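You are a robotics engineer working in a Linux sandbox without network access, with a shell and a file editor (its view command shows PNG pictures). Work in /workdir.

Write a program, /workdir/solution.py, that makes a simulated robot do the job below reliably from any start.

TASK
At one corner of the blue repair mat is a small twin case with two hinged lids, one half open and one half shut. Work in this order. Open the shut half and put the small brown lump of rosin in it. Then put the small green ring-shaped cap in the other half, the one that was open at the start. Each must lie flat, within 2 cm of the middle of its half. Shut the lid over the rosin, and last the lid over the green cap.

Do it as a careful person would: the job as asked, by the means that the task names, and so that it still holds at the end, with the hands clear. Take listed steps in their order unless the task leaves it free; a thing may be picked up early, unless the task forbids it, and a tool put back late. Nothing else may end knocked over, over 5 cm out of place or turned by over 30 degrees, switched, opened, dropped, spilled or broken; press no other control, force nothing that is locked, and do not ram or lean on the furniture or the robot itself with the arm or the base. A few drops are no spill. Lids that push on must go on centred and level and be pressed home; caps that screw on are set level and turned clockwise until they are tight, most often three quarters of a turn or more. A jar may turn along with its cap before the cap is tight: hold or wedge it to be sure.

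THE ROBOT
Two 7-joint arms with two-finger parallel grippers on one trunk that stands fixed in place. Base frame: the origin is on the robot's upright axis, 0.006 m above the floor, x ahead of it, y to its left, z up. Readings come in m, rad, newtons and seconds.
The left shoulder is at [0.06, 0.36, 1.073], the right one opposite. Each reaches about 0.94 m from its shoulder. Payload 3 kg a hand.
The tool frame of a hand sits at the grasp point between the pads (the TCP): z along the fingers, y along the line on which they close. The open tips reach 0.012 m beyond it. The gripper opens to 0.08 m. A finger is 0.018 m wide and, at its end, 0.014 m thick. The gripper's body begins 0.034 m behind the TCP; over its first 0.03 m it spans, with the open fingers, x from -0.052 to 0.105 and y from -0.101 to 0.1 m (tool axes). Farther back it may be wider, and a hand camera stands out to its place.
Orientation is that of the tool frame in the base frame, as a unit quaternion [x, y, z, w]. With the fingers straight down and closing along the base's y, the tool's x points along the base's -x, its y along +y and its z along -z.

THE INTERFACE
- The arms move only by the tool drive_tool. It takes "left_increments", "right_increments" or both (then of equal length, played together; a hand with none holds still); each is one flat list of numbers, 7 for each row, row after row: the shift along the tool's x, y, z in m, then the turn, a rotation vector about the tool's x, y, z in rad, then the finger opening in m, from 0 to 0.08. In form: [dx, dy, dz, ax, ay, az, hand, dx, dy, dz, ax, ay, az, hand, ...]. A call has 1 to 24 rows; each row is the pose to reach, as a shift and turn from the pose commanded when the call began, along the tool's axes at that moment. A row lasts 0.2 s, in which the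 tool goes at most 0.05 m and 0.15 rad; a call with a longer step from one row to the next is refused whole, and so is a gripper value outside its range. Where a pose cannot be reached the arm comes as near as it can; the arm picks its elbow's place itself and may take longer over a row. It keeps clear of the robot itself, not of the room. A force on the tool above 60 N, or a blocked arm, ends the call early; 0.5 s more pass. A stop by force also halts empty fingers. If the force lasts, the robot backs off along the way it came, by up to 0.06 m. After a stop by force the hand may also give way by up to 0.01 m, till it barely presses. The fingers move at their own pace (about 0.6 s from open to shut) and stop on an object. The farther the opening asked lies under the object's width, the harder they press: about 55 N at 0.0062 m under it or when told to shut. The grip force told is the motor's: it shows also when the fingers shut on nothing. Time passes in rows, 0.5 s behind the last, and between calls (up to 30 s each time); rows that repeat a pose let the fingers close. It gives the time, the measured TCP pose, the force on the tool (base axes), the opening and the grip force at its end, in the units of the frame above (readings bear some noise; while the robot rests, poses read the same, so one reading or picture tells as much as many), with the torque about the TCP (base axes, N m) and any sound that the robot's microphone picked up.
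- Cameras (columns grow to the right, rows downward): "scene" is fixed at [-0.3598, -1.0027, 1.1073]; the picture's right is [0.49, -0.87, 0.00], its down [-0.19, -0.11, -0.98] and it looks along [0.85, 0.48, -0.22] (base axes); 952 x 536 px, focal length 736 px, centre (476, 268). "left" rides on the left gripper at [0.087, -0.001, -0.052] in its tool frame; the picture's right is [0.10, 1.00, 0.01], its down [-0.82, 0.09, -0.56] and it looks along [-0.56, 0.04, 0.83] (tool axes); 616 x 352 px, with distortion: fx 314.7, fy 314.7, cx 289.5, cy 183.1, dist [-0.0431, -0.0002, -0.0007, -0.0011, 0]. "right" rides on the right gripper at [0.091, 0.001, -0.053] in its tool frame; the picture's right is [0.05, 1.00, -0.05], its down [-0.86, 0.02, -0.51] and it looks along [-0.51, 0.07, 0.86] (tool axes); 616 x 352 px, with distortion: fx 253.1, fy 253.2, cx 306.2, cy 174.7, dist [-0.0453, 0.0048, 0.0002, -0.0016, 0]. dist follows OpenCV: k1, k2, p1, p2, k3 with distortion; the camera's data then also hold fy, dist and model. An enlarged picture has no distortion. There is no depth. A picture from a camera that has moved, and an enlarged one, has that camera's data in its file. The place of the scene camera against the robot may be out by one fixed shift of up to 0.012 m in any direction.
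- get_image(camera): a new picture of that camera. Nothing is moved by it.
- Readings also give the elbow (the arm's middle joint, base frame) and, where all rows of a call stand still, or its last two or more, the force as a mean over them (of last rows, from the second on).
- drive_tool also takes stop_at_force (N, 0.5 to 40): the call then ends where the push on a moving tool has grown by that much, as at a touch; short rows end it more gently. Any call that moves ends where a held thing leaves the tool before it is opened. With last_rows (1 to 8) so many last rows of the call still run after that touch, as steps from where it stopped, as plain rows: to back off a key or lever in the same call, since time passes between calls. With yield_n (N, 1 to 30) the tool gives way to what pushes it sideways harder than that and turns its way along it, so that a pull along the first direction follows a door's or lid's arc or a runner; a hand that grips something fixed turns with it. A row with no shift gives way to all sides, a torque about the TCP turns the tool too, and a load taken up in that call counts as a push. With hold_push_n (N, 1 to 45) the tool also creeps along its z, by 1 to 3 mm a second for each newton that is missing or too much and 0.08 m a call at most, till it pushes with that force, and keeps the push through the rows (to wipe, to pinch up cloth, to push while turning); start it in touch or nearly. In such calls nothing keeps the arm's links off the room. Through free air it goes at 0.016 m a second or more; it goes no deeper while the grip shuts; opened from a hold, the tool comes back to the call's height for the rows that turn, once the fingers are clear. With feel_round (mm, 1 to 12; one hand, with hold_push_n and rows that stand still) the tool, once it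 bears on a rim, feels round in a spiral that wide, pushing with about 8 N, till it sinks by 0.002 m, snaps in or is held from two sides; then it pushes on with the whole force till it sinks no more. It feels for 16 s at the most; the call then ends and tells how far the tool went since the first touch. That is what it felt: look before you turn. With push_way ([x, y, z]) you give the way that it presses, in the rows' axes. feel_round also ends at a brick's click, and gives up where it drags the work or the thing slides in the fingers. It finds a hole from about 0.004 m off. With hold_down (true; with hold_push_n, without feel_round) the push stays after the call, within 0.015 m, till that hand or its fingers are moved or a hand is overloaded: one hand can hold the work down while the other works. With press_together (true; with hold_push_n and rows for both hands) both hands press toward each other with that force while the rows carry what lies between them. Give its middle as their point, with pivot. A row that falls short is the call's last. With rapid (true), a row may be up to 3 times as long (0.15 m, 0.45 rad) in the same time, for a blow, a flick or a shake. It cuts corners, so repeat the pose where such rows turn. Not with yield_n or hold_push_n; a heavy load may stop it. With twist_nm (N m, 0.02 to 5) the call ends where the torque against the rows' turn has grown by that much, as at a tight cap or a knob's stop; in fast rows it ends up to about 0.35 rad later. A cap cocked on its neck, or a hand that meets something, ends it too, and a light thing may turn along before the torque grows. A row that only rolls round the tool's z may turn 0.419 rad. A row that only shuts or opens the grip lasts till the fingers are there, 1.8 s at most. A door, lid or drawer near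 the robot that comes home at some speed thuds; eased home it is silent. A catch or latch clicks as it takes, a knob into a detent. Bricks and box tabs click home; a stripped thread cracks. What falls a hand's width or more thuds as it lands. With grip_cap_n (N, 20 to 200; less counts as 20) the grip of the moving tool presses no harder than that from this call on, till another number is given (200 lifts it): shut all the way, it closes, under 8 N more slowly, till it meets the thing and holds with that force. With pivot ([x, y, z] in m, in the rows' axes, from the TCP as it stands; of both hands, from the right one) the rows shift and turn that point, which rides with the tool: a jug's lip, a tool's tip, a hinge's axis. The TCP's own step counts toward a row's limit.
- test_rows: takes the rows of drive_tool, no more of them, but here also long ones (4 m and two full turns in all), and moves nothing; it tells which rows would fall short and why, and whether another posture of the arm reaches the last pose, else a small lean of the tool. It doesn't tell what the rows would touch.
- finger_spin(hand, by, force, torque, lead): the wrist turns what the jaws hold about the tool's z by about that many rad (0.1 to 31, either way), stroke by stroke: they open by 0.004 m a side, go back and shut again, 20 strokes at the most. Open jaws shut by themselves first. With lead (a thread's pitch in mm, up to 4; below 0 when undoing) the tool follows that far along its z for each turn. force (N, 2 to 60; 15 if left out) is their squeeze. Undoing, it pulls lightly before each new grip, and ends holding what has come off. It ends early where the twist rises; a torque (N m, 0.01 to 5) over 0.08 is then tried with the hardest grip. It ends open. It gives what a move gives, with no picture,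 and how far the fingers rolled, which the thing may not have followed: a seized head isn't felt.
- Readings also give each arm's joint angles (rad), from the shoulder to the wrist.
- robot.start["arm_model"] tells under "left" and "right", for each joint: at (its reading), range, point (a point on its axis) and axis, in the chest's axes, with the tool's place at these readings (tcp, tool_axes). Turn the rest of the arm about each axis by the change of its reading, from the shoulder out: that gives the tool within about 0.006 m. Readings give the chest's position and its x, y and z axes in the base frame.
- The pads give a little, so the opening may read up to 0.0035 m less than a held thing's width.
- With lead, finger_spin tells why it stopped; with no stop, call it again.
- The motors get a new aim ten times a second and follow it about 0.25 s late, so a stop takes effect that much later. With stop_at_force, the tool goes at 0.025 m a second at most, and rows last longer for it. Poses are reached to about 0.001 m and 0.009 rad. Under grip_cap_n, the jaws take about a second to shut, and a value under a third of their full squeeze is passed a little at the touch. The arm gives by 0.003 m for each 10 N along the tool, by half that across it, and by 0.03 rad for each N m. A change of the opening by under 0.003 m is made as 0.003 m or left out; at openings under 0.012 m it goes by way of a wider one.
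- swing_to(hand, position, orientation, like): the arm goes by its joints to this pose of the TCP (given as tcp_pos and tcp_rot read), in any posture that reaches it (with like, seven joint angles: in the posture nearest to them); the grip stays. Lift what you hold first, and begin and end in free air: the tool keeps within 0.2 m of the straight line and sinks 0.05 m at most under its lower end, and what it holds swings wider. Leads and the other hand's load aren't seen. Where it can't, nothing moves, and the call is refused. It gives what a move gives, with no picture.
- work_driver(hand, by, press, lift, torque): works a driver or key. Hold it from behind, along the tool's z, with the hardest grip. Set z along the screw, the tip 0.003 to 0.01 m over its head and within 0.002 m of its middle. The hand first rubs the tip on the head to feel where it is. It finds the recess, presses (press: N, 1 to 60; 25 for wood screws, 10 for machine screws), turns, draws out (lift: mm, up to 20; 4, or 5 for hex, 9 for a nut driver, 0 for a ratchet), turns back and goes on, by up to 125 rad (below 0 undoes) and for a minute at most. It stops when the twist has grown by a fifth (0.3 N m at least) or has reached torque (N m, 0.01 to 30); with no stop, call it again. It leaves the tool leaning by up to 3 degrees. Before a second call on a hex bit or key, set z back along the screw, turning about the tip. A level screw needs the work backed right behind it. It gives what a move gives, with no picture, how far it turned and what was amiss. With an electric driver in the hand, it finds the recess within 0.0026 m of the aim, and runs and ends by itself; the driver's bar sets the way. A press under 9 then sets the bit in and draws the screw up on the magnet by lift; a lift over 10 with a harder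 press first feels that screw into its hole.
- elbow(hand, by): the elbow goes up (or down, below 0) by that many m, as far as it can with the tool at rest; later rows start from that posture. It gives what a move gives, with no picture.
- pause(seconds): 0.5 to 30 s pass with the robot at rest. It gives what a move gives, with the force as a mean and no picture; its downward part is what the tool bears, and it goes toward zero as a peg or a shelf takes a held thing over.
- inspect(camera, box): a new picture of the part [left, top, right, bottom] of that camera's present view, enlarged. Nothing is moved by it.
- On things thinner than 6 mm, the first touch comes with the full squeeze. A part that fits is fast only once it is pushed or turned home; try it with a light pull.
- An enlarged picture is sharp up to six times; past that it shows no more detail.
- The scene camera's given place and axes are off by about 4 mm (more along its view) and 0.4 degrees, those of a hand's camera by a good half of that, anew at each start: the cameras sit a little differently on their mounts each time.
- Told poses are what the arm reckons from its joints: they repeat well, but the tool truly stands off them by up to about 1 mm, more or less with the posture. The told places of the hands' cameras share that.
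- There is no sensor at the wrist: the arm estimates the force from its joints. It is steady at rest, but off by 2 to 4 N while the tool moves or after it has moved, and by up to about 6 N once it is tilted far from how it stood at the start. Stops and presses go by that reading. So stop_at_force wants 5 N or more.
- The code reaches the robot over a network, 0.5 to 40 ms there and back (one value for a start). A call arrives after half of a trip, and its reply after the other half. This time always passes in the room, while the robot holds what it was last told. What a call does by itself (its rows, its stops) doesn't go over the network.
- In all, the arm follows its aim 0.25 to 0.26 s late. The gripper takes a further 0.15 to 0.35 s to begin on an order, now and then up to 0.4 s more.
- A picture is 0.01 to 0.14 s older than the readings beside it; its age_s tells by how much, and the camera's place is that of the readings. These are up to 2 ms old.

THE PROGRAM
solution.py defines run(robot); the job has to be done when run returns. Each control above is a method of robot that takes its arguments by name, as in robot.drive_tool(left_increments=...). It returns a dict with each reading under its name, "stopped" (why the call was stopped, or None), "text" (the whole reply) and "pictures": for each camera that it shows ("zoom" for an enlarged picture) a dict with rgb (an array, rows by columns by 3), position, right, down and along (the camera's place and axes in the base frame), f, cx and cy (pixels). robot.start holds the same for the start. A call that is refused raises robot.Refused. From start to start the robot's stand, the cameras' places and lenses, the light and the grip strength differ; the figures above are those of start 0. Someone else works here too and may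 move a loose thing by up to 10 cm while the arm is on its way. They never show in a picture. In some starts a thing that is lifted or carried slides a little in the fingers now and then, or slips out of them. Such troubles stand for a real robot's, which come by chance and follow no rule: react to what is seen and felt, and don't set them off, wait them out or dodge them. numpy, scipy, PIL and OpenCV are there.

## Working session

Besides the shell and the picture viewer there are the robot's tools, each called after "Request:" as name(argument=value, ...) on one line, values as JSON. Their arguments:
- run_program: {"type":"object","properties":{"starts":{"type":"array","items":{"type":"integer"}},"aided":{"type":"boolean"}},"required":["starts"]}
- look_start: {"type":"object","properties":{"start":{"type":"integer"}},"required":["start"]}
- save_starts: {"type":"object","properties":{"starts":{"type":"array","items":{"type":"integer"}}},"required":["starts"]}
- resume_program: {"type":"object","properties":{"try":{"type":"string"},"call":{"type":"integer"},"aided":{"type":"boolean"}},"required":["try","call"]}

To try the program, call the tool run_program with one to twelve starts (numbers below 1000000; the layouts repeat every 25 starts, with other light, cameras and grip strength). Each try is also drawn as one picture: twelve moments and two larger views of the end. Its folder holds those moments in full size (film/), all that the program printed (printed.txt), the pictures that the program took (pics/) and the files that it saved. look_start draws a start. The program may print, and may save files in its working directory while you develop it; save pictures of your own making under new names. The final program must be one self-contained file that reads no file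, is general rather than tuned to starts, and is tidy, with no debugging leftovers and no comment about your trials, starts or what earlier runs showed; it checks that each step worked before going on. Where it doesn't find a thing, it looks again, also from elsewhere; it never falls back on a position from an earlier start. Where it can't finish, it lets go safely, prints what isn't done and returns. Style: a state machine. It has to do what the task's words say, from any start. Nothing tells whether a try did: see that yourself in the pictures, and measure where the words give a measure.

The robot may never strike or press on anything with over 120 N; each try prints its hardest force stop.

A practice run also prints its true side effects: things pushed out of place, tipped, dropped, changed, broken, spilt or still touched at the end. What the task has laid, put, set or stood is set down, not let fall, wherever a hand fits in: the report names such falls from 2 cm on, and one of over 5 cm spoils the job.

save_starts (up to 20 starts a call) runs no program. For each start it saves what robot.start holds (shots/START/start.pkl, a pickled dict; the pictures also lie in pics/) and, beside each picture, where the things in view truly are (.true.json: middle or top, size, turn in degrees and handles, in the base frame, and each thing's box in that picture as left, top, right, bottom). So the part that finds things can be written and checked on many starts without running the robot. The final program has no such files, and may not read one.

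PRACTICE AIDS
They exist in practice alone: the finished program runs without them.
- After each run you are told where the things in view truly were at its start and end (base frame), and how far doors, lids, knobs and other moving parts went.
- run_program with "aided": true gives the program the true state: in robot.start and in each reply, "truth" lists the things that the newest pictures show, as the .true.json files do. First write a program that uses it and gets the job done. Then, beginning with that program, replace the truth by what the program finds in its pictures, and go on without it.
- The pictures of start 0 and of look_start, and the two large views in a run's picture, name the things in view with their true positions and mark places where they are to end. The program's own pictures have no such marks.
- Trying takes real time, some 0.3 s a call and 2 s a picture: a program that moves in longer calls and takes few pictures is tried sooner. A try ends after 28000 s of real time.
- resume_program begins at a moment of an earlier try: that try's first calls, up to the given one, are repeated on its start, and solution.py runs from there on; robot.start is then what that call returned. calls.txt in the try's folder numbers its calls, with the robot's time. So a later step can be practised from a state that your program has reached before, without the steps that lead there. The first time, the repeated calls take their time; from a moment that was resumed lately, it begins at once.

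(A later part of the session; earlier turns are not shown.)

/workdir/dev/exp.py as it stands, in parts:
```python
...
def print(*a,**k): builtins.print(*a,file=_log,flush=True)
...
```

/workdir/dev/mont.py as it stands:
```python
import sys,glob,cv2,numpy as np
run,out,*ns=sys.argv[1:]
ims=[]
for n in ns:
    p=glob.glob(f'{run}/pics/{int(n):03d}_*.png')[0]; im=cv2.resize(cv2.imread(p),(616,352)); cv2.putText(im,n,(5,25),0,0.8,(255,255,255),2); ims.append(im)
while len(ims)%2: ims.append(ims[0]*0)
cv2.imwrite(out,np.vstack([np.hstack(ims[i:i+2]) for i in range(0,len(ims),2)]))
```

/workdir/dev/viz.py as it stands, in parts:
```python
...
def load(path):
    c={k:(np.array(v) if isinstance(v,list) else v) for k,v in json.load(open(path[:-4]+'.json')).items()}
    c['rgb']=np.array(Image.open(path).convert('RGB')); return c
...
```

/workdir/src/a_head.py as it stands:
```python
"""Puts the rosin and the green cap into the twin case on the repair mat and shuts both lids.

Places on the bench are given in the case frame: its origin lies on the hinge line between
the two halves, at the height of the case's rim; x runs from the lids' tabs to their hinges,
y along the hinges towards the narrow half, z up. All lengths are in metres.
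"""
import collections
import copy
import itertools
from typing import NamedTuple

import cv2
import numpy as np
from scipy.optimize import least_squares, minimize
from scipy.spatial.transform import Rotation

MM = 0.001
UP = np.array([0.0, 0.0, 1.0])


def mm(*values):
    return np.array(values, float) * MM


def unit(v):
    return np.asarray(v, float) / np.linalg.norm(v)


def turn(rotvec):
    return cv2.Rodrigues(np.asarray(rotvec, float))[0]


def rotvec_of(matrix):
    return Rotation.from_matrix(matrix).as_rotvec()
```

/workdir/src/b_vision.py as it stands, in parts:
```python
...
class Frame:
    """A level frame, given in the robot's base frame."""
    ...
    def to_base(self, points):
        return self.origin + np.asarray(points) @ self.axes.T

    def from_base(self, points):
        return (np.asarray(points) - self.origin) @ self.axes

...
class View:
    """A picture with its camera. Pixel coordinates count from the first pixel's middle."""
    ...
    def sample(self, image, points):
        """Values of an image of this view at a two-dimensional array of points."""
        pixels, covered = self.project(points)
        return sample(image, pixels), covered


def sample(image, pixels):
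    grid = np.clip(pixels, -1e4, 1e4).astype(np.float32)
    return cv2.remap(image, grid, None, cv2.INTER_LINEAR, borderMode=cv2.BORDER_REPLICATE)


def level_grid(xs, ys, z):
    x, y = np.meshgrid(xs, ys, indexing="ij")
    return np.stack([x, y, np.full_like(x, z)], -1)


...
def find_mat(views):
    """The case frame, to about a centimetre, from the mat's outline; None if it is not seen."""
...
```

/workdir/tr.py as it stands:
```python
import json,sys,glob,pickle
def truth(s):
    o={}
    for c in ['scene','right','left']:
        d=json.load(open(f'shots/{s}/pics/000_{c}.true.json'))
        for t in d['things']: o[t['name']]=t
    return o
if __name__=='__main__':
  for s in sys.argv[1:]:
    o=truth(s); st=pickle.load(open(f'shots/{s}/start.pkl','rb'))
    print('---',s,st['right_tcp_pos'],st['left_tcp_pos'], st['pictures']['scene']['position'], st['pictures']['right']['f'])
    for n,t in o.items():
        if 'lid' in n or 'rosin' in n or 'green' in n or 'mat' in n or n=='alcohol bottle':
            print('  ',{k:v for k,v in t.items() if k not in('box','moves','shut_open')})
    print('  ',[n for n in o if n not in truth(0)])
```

```bash
cd /workdir && cat > dev/ver.py <<'EOF'
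import sys,glob,cv2,numpy as np,re
ims=[]
for run in sys.argv[1:]:
    ps=sorted(glob.glob(run+'/pics/*_zoom.png')); n=[int(re.search(r'(\d+)_zoom',p)[1]) for p in ps]
    k=max(i for i in range(len(n)-3) if n[i+3]-n[i]==3)
    im=cv2.resize(cv2.imread(ps[k]),(462,264),interpolation=cv2.INTER_AREA); cv2.putText(im,run.split('start')[1],(5,25),0,0.8,(255,255,255),2); ims.append(im)
    print(run,n)
while len(ims)%3: ims.append(ims[0]*0)
cv2.imwrite('/tmp/ver.png',np.vstack([np.hstack(ims[i:i+3]) for i in range(0,len(ims),3)]))
EOF
python3 dev/ver.py runs/039* runs/035_start15
```

```text
runs/039_start143 [5, 8, 10, 27, 28, 38, 39, 48, 49, 56, 57, 60, 62, 65, 83, 84, 85, 88, 90, 93, 108, 109, 110, 111, 117, 118, 126, 127, 132, 133, 141, 142]
runs/039_start20 [5, 8, 10, 27, 28, 38, 39, 45, 46, 50, 52, 54, 58, 60, 62, 81, 82, 83, 86, 88, 91, 106, 107, 108, 109, 115, 116, 124, 125, 130, 131, 139, 140]
runs/039_start21 [5, 8, 10, 27, 28, 38, 39, 48, 49, 56, 57, 60, 62, 65, 82, 83, 85, 88, 90, 93, 108, 109, 110, 111, 116, 117, 129, 130, 135, 136, 146, 147]
runs/039_start22 [5, 8, 11, 28, 29, 38, 39, 48, 49, 58, 59, 66, 67, 70, 72, 75, 92, 93, 94, 97, 99, 102, 117, 118, 119, 120, 125, 126, 134, 135, 140, 141, 153, 154]
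runs/039_start228 [5, 8, 10, 29, 30, 39, 40, 47, 48, 51, 54, 56, 74, 75, 76, 79, 81, 84, 100, 101, 102, 103, 108, 109, 117, 118, 123, 124, 136, 137]
runs/039_start23 [5, 8, 10, 28, 29, 39, 40, 49, 50, 56, 57, 60, 63, 65, 83, 84, 85, 88, 90, 93, 108, 109, 110, 111, 116, 117, 128, 129, 134, 135, 145, 146]
runs/039_start305 [5, 8, 10, 27, 28, 51, 52, 62, 63, 72, 73, 79, 80, 83, 86, 88, 105, 106, 107, 110, 113, 115, 130, 131, 132, 133, 138, 139, 157, 158, 163, 164, 176, 177]
runs/039_start414 [5, 8, 10, 27, 28, 38, 39, 46, 47, 50, 52, 55, 73, 74, 75, 78, 80, 83, 98, 99, 100, 101, 107, 108, 116, 117, 122, 123, 131, 132]
runs/039_start532 [5, 8, 11, 27, 28, 37, 38, 47, 48, 55, 56, 59, 61, 64, 67, 69, 72, 89, 90, 91, 95, 97, 99, 115, 116, 117, 118, 123, 124, 135, 136, 141, 142, 152, 153]
runs/039_start676 [5, 8, 10, 27, 28, 37, 38, 46, 47, 50, 52, 55, 73, 74, 75, 78, 80, 83, 86, 88, 91, 104, 105, 106, 107, 112, 113, 121, 122, 127, 128, 140, 141]
runs/035_start15 [5, 8, 11, 25, 26, 37, 38, 47, 48, 54, 55, 58, 61, 63, 82, 83, 84, 87, 89, 92, 107, 108, 109, 110, 115, 116, 125, 126, 131, 132, 140, 141]
```

View /tmp/ver.png

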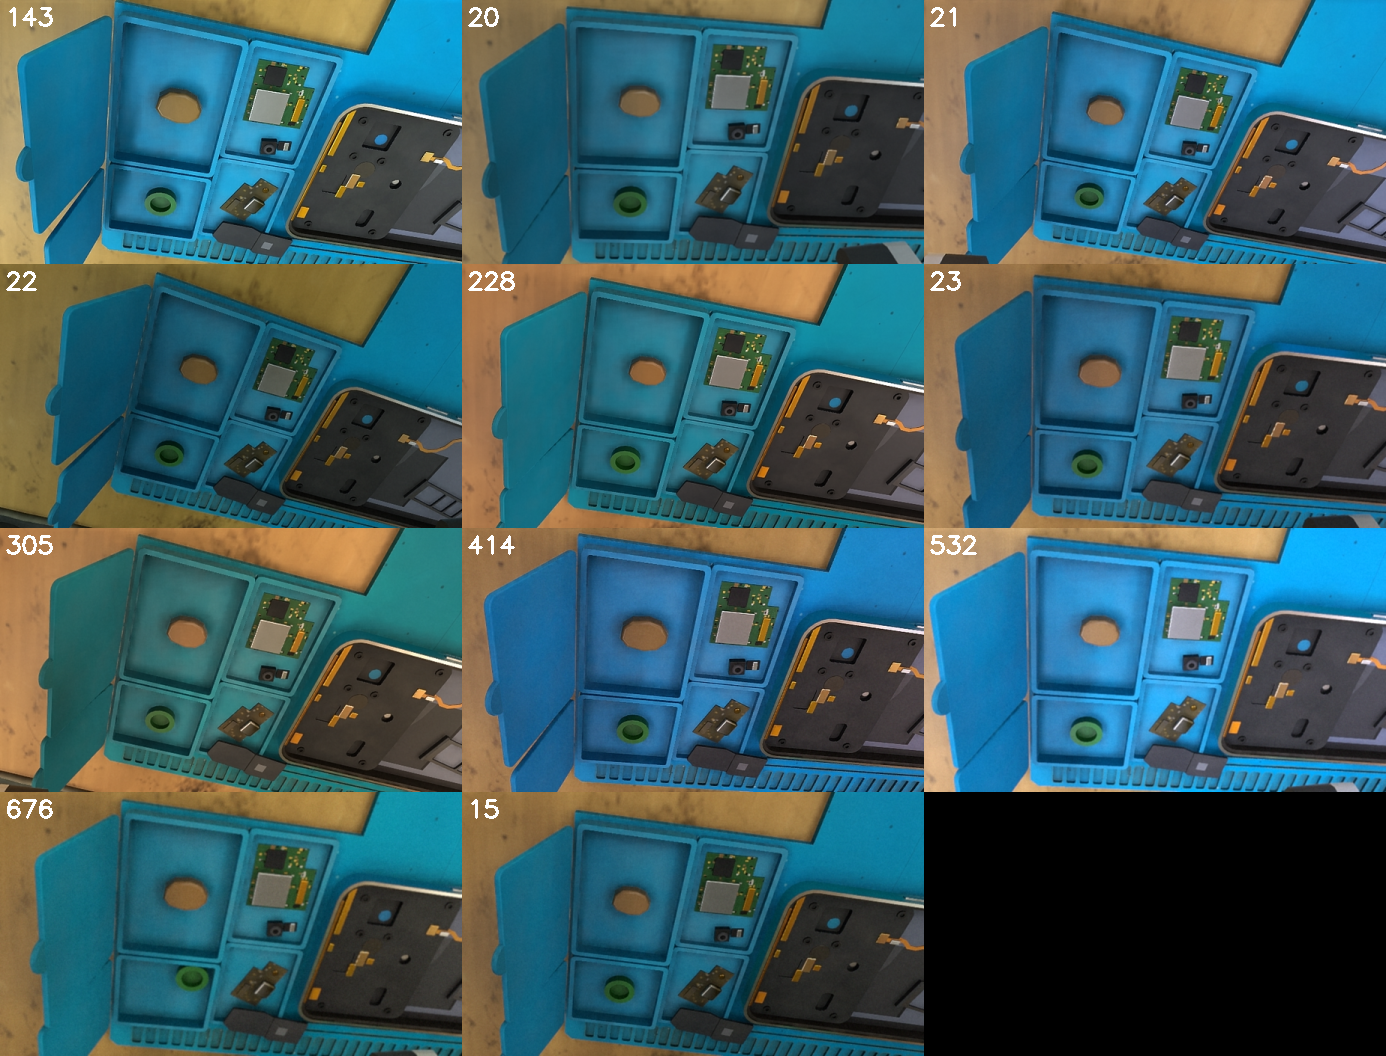

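```bash
cd /workdir && sed -n 62,92p runs/039_start676/calls.txt | tr '\n' ';'; echo; python3 dev/mont.py runs/039_start676 /tmp/m.png 80 83 88 106; cat > dev/hue.py <<'EOF'
import glob,cv2,numpy as np,re
seen={}
for d in sorted(glob.glob('runs/0[23]*')):
    s=int(d.split('start')[1]); z=sorted(glob.glob(d+'/pics/*_zoom.png'))
    if len(z)<8: continue
    h=cv2.cvtColor(cv2.GaussianBlur(cv2.imread(z[1]),(0,0),.7),cv2.COLOR_BGR2HSV).reshape(-1,3); m=h[(h[:,0]>75)&(h[:,0]<125)&(h[:,1]>120)]
    if len(m)>5000: seen[s]=np.percentile(m[:,0],[2,50,98]).astype(int).tolist()
print(sorted((v[1],v[0],v[2],s) for s,v in seen.items()))
H=[]
for p in {re.search(r'start(\d+)',p)[1]+p[-12:]:p for p in glob.glob('runs/*/pics/000_*.png')}.values():
    h=cv2.cvtColor(cv2.imread(p),cv2.COLOR_BGR2HSV).reshape(-1,3); m=h[(h[:,0]>75)&(h[:,0]<125)&(h[:,1]>190)&(h[:,2]>50)]
    if len(m)>4000: H.append(int(np.median(m[:,0])))
print(len(H),np.mean(H),np.std(H),sorted(H))
EOF
python3 dev/hue.py
```

```text
62 96.3 s get_image;63 96.5 s inspect;64 98.0 s drive_tool;65 98.0 s inspect;66 101.3 s drive_tool;67 101.3 s inspect;68 103.5 s drive_tool;69 103.5 s get_image;70 103.7 s inspect;71 105.4 s drive_tool;72 105.5 s inspect;73 108.8 s drive_tool;74 108.8 s inspect;75 110.1 s drive_tool;76 110.8 s drive_tool;77 113.5 s drive_tool;78 114.2 s drive_tool;79 115.9 s drive_tool;80 117.2 s drive_tool;81 119.2 s drive_tool;82 120.2 s drive_tool;83 121.3 s drive_tool;84 123.0 s drive_tool;85 123.0 s inspect;86 123.3 s inspect;87 123.3 s inspect;88 123.3 s inspect;89 128.3 s drive_tool;90 133.0 s drive_tool;91 134.8 s drive_tool;92 134.8 s inspect;
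[(90, 86, 93, 305), (95, 91, 97, 32), (95, 92, 97, 50), (95, 92, 97, 228), (95, 92, 97, 676), (96, 92, 97, 16), (97, 94, 99, 15), (97, 94, 99, 18), (97, 94, 99, 22), (98, 93, 100, 29), (98, 94, 99, 57), (98, 95, 99, 17), (98, 95, 99, 20), (98, 96, 100, 52), (99, 95, 101, 33), (99, 96, 100, 19), (99, 96, 100, 143), (99, 96, 101, 34), (99, 97, 101, 38), (100, 96, 101, 14), (100, 97, 101, 21), (100, 97, 101, 36), (100, 97, 102, 23), (100, 98, 101, 27), (101, 98, 102, 35), (101, 99, 102, 30), (101, 99, 103, 5), (101, 99, 103, 28), (101, 99, 103, 532), (101, 100, 103, 37), (102, 100, 104, 414), (103, 100, 104, 58), (104, 101, 106, 39)]
138 97.8913043478261 2.5951034790144094 [82, 92, 92, 93, 93, 93, 94, 94, 94, 94, 95, 95, 95, 95, 95, 95, 95, 95, 95, 95, 96, 96, 96, 96, 96, 96, 96, 96, 96, 96, 96, 96, 96, 97, 97, 97, 97, 97, 97, 97, 97, 97, 97, 97, 97, 97, 97, 97, 97, 97, 97, 98, 98, 98, 98, 98, 98, 98, 98, 98, 98, 98, 98, 98, 98, 98, 98, 98, 98, 98, 98, 98, 98, 98, 98, 98, 99, 99, 99, 99, 99, 99, 99, 99, 99, 99, 99, 99, 99, 99, 99, 99, 99, 99, 99, 99, 99, 99, 99, 99, 99, 99, 99, 99, 99, 99, 100, 100, 100, 100, 100, 100, 100, 100, 100, 100, 100, 100, 100, 100, 100, 100, 100, 100, 101, 101, 101, 101, 101, 101, 101, 102, 102, 102, 102, 103, 103, 103]
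```

View /tmp/m.png

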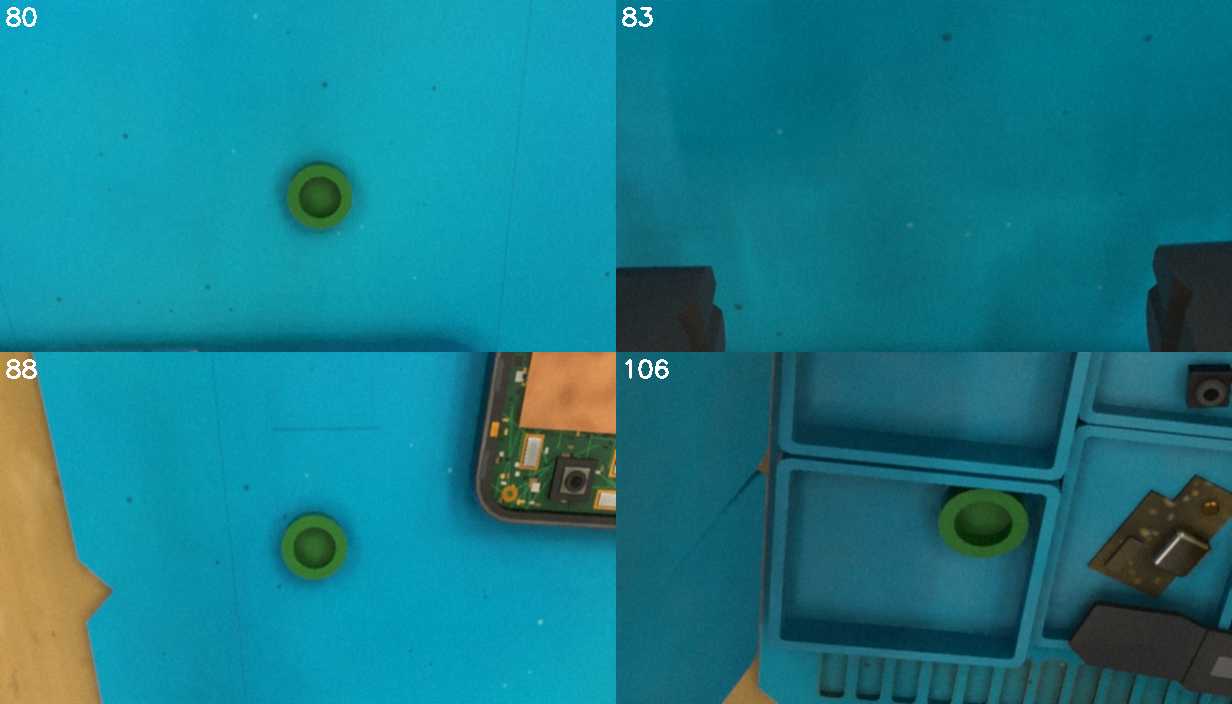

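Request:
save_starts(starts=[1001,1032,1063,1094,1125,1156,1187,1218,1249,1280,1311,1342,1373,1404,1435,1466,1497,1528,1559,1590])

```text
shots/1001: start.pkl, pics/000_scene.true.json, pics/000_right.true.json, pics/000_left.true.json
shots/1032: start.pkl, pics/000_scene.true.json, pics/000_right.true.json, pics/000_left.true.json
shots/1063: start.pkl, pics/000_scene.true.json, pics/000_right.true.json, pics/000_left.true.json
shots/1094: start.pkl, pics/000_scene.true.json, pics/000_right.true.json, pics/000_left.true.json
shots/1125: start.pkl, pics/000_scene.true.json, pics/000_right.true.json, pics/000_left.true.json
shots/1156: start.pkl, pics/000_scene.true.json, pics/000_right.true.json, pics/000_left.true.json
shots/1187: start.pkl, pics/000_scene.true.json, pics/000_right.true.json, pics/000_left.true.json
shots/1218: start.pkl, pics/000_scene.true.json, pics/000_right.true.json, pics/000_left.true.json
shots/1249: start.pkl, pics/000_scene.true.json, pics/000_right.true.json, pics/000_left.true.json
shots/1280: start.pkl, pics/000_scene.true.json, pics/000_right.true.json, pics/000_left.true.json
shots/1311: start.pkl, pics/000_scene.true.json, pics/000_right.true.json, pics/000_left.true.json
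shots/1342: start.pkl, pics/000_scene.true.json, pics/000_right.true.json, pics/000_left.true.json
shots/1373: start.pkl, pics/000_scene.true.json, pics/000_right.true.json, pics/000_left.true.json
shots/1404: start.pkl, pics/000_scene.true.json, pics/000_right.true.json, pics/000_left.true.json
shots/1435: start.pkl, pics/000_scene.true.json, pics/000_right.true.json, pics/000_left.true.json
shots/1466: start.pkl, pics/000_scene.true.json, pics/000_right.true.json, pics/000_left.true.json
shots/1497: start.pkl, pics/000_scene.true.json, pics/000_right.true.json, pics/000_left.true.json
shots/1528: start.pkl, pics/000_scene.true.json, pics/000_right.true.json, pics/000_left.true.json
shots/1559: start.pkl, pics/000_scene.true.json, pics/000_right.true.json, pics/000_left.true.json
shots/1590: start.pkl, pics/000_scene.true.json, pics/000_right.true.json, pics/000_left.true.json
```

Request:
save_starts(starts=[2001,2032,2063,2094,2125,2156,2187,2218,2249,2280,2311,2342,2373,2404,2435,2466,2497,2528,2559,2590])

```text
shots/2001: start.pkl, pics/000_scene.true.json, pics/000_right.true.json, pics/000_left.true.json
shots/2032: start.pkl, pics/000_scene.true.json, pics/000_right.true.json, pics/000_left.true.json
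shots/2063: start.pkl, pics/000_scene.true.json, pics/000_right.true.json, pics/000_left.true.json
shots/2094: start.pkl, pics/000_scene.true.json, pics/000_right.true.json, pics/000_left.true.json
shots/2125: start.pkl, pics/000_scene.true.json, pics/000_right.true.json, pics/000_left.true.json
shots/2156: start.pkl, pics/000_scene.true.json, pics/000_right.true.json, pics/000_left.true.json
shots/2187: start.pkl, pics/000_scene.true.json, pics/000_right.true.json, pics/000_left.true.json
shots/2218: start.pkl, pics/000_scene.true.json, pics/000_right.true.json, pics/000_left.true.json
shots/2249: start.pkl, pics/000_scene.true.json, pics/000_right.true.json, pics/000_left.true.json
shots/2280: start.pkl, pics/000_scene.true.json, pics/000_right.true.json, pics/000_left.true.json
shots/2311: start.pkl, pics/000_scene.true.json, pics/000_right.true.json, pics/000_left.true.json
shots/2342: start.pkl, pics/000_scene.true.json, pics/000_right.true.json, pics/000_left.true.json
shots/2373: start.pkl, pics/000_scene.true.json, pics/000_right.true.json, pics/000_left.true.json
shots/2404: start.pkl, pics/000_scene.true.json, pics/000_right.true.json, pics/000_left.true.json
shots/2435: start.pkl, pics/000_scene.true.json, pics/000_right.true.json, pics/000_left.true.json
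shots/2466: start.pkl, pics/000_scene.true.json, pics/000_right.true.json, pics/000_left.true.json
shots/2497: start.pkl, pics/000_scene.true.json, pics/000_right.true.json, pics/000_left.true.json
shots/2528: start.pkl, pics/000_scene.true.json, pics/000_right.true.json, pics/000_left.true.json
shots/2559: start.pkl, pics/000_scene.true.json, pics/000_right.true.json, pics/000_left.true.json
shots/2590: start.pkl, pics/000_scene.true.json, pics/000_right.true.json, pics/000_left.true.json
```

```bash
cd /workdir && nproc && cat > dev/h2.py <<'EOF'
import sys,glob,pickle,json,numpy as np,cv2
from multiprocessing import Pool
sys.path.insert(0,'.'); import solution as S
cv2.setNumThreads(1)
def one(d):
    st=pickle.load(open(d+'/start.pkl','rb')); T={}
    for p in glob.glob(d+'/pics/*.true.json'):
        j=json.load(open(p)); j=j if isinstance(j,list) else j.get('things',j.get('truth'))
        for t in j: T[t['name']]=t
    O=(np.array(T['left screw box lid']['pivot'])+T['right screw box lid']['pivot'])/2
    v=O-T['silicone repair mat']['centre']; F=S.Frame(*O,np.arctan2(v[1],v[0])-np.arctan2(156.7,150))
    V={k:S.View(p) for k,p in st['pictures'].items()}; hs=[]
    for k in ('scene','right','left'):
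        rgb,cov=V[k].sample(V[k].rgb,F.to_base(S.level_grid(np.arange(-.28,-.1,.004),np.arange(-.37,-.06,.004),S.FLOOR_Z)))
        h=cv2.cvtColor(rgb,cv2.COLOR_RGB2HSV); m=cov&(h[...,1]>150)&(h[...,0]>70)&(h[...,0]<125)
        hs.append(int(np.median(h[m][:,0])) if m.sum()>100 else None)
    f=S.find_mat(list(V.values()))
    return d[6:],hs,f and (np.rint(F.from_base(f.origin)*1000).astype(int).tolist(),round(float(np.degrees(np.angle(np.exp(1j*(f.yaw-F.yaw))))),1)),T['right screw box lid']['now'],T['left screw box lid']['now']
with Pool(4) as P:
    for r in P.map(one,sorted(glob.glob('shots/[12]???'))): print(*r)
EOF
OMP_NUM_THREADS=1 python3 dev/h2.py; sed -n 1,60p dev/fake.py | head -70
```

```text
2
1001 [97, 99, 100] ([-2, 4, 6], -0.3) -0.0 110.0
1032 [96, 97, 98] ([2, 3, 1], 0.2) -0.0 110.0
1063 [99, 99, 100] ([-4, 1, 9], -0.1) -0.0 102.9
1094 [98, 100, 99] ([0, 3, 4], -0.3) -0.0 110.0
1125 [101, 100, None] ([-2, -3, 2], 0.2) -0.0 107.2
1156 [99, 100, 100] ([-2, 0, 2], -0.1) -0.0 110.0
1187 [98, 100, 98] ([-10, 1, 5], 0.1) -0.0 110.0
1218 [101, 100, 101] ([-9, 0, 8], -0.2) -0.0 101.5
1249 [100, 99, 96] ([-2, 1, 2], 0.1) -0.0 104.8
1280 [98, 98, 98] ([-5, -2, 5], -0.1) -0.0 110.0
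1311 [100, 99, 100] ([-7, -2, 6], 0.1) -0.0 105.2
1342 [101, 98, 100] ([-1, -2, 6], -0.4) -0.0 110.0
1373 [102, 101, 101] ([-2, 0, 6], -0.2) -0.0 110.0
1404 [95, 96, 98] ([-6, 6, 3], -0.0) -0.0 101.8
1435 [97, None, 96] ([-6, -4, 5], -0.4) -0.0 102.6
1466 [98, 96, 98] ([1, 2, 0], -0.6) -0.0 110.0
1497 [102, 100, 99] ([-7, 1, 9], 0.2) -0.0 103.6
1528 [101, 99, None] ([-2, -4, 11], -0.0) -0.0 110.0
1559 [101, 100, 97] ([-10, -4, 4], 0.2) -0.0 102.4
1590 [100, 101, 100] ([-5, 5, 13], -0.1) -0.0 110.0
2001 [96, 98, 100] ([-3, 1, 1], -0.3) -0.0 110.0
2032 [95, 100, 97] ([-6, 1, 6], -0.1) -0.0 110.0
2063 [99, 101, 97] ([1, -1, 3], -0.6) -0.0 102.9
2094 [95, 96, 96] ([-4, 0, 3], -0.3) -0.0 110.0
2125 [101, 99, None] ([-1, 1, 9], -0.2) -0.0 107.2
2156 [97, 98, 97] ([-4, -3, -1], -0.5) -0.0 110.0
2187 [98, 95, 99] ([-2, 2, -2], -0.2) -0.0 110.0
2218 [96, 97, 96] ([-3, 2, 0], 0.4) -0.0 101.5
2249 [100, 97, 98] ([-4, 1, 0], -0.0) -0.0 104.8
2280 [99, 100, 98] ([-1, -1, 0], 0.1) -0.0 110.0
2311 [98, 97, 100] ([-7, -4, 5], 0.1) -0.0 105.2
2342 [94, 98, 97] ([-4, -5, 5], -0.2) -0.0 110.0
2373 [96, 95, 95] ([3, 1, 1], -0.3) -0.0 110.0
2404 [101, 100, 97] ([-7, 3, 5], -0.5) -0.0 101.8
2435 [97, 100, None] ([-2, -4, 16], -0.3) -0.0 102.6
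2466 [99, 102, 103] ([-3, 1, 3], -0.1) -0.0 110.0
2497 [101, 104, 102] ([-8, 2, 1], 0.3) -0.0 103.6
2528 [95, 98, None] ([-2, -4, 7], -0.4) -0.0 110.0
2559 [97, 100, 100] ([-8, 1, 5], 0.3) -0.0 102.4
2590 [100, 95, 96] ([-3, 2, 4], -0.3) -0.0 110.0
import sys,pickle,numpy as np,io,contextlib,time
sys.path.insert(0,'/workdir')
from tr import truth
exec(''.join(open('/workdir/src/'+n).read() for n in ('a_head.py','b_vision.py','c_fit.py','d_arm.py','e_job.py')))
np.set_printoptions(precision=1,suppress=True,linewidth=200)
def true_frame(T):
    O=(np.array(T['left screw box lid']['pivot'])+T['right screw box lid']['pivot'])/2
    d=O-T['silicone repair mat']['centre']
    return Frame(*O,np.arctan2(d[1],d[0])-np.arctan2(156.7,150))
class Rob:
    class Refused(Exception): pass
def play(self,poses,opening=None,**k):
    j=self.job
    if opening is not None:
        self.opening=opening; st=j.st
        block={'pinch_catch':.061,'lift_lid':.061}.get(st,0)
        if st in('pick_item','carry_item'): block=j.item.width-0.001
        self.width=min(max(opening,block),0.08)
    if j.st=='lever_catch' and j.tips()[2]<-.004: self.force=j.frame.axes@[0,-20,42]
    else: self.force=np.zeros(3)
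    for p in poses:
        q=self.chain.follow(self.joints,p)
        if q is None:
            low=self.chain.low.copy(); self.chain.low[3]=0.62; q=self.chain.follow(self.joints,p); self.chain.low[:]=low
            if q is None: j.notes.append('UNREACH '+j.st); return None
        self.joints=q; self.pose=self.aim=p
        r=room_left(self.chain.balls(q),j.frame,np.vstack([TALL_THINGS,BENCH]))[:len(TALL_THINGS)]
        if r.min()<j.room[0]: j.room=(r.min(),int(r.argmin()),j.st)
        if j.arm is self:
            o=[a for a in j.arms if a is not self][0]; j.gap=min(j.gap,gap_between(self.chain.balls(q),o.chain.balls(o.joints)))
    if j.verbose: print('   ',j.st,j.tips()*1000 if j.arm else '',j.att() if j.arm else '',np.round(self.joints,2).tolist())
Arm.play=play
def tp(a,q): a.job.notes.append('sw%.2f'%(q-a.joints)[2]); a.joints=q
Arm.take_posture=tp
class Fake(Job):
    verbose=sys.argv[-1]=='v'
    def att(s):
        A=s.frame.axes.T@s.arm.pose.axes; return np.round(np.degrees([np.arctan2(-A[1,0],-A[0,0]),np.arcsin(A[0,2]),np.arcsin(A[1,2])])).astype(int).tolist()
    def go(s,frame,places):
        s.frame=frame; s.places=places; s.notes=[]; s.room=(1,0,''); s.gap=1; s.angles[NARROW]=110.
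        for a in s.arms: a.job=s
        state=s.choose_arm; s.cpu=0
        try:
            while state:
                s.st=state.__name__; t=time.process_time(); state=state(); s.cpu=max(s.cpu,time.process_time()-t)
        except Trouble as t: s.notes.append('FAIL %s: %s'%(s.st,t))
    def survey_case(s):
        for p,y in SURVEY: s.go_to_view(p,y)
        return s.pry_catch
    def pry_catch(s):
        n=s.attempt('pry',3)
        if n: s.notes.append('UNREACH lever')
        return s.pinch_catch if n else s.lever_catch
    def lower(s,d,**k):
        g={'pinch_catch':-.005,'lever_catch':FLOOR_Z-.0004,'press_lid_home':.002}.get(s.st,FLOOR_Z)
        s.arm.clicked=s.st=='press_lid_home'
        if s.st=='carry_item':
            s.places[s.item]=np.append(s.tips()[:2],-.004)
            if s.item is CAP: g=0
        s.arm.move(s.arm.aim.raised(g-s.tips()[2])); s.notes.append(s.st[:4]+str(s.att()).replace(' ','')+(str(np.round(s.tips()[:2]*1000).astype(int)) if s.st in('carry_item','press_lid_home') else '')); return 'touch'
```

```bash
cd /workdir && (OMP_NUM_THREADS=1 timeout 560 python3 dev/fake.py "range(1001,1600,31)" "[0]" q > /tmp/f1.txt 2>&1 &  OMP_NUM_THREADS=1 timeout 560 python3 dev/fake.py "range(2001,2600,31)" "[1]" q > /tmp/f2.txt 2>&1; wait); cut -c1-300 /tmp/f1.txt /tmp/f2.txt; tail -12 dev/fake.py; md5sum solution.py runs/039_start20/solution.py; grep -n "open(\|pickle\|truth\|print(" solution.py
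```

```text
20 done
20 done
    j.go(f,pl)
    return '%d/%d %s (%.0f %.0f %.0f°) room %.0f/%d/%s gap %.0f lifts %d cpu %.0f '%(s,seed,j.arm and j.arm.side[0],*f.origin[:2]*1000,np.degrees(f.yaw),j.room[0]*1000,j.room[1],j.room[2][:5],j.gap*1000,j.visits['lift the lid'],j.cpu),j.notes
if __name__=='__main__':
    from multiprocessing import Pool
    S=eval(sys.argv[1]); seeds=eval(sys.argv[2]); mode=sys.argv[3] if len(sys.argv)>3 else ''
    Fake.verbose=mode=='v'
    n=0
    for h,notes in Pool().imap(one,[(s,k) for s in S for k in seeds]):
        bad=[x for x in notes if x[:4] in('FAIL','UNRE')]; n+=1
        if mode!='q': print(h,*notes)
        elif bad: print(h,*sorted(set(bad)))
    print(n,'done')
70901b6f56c8b2874d36e8a3757106c0  solution.py
70901b6f56c8b2874d36e8a3757106c0  runs/039_start20/solution.py
784:            print("Stopped:", trouble)
786:        print("Not done: " + "; ".join(self.to_do) if self.to_do else "Done.")
1100:    def push_lid_open(self):
1318:            print("The hand stays where it is:", trouble)
```

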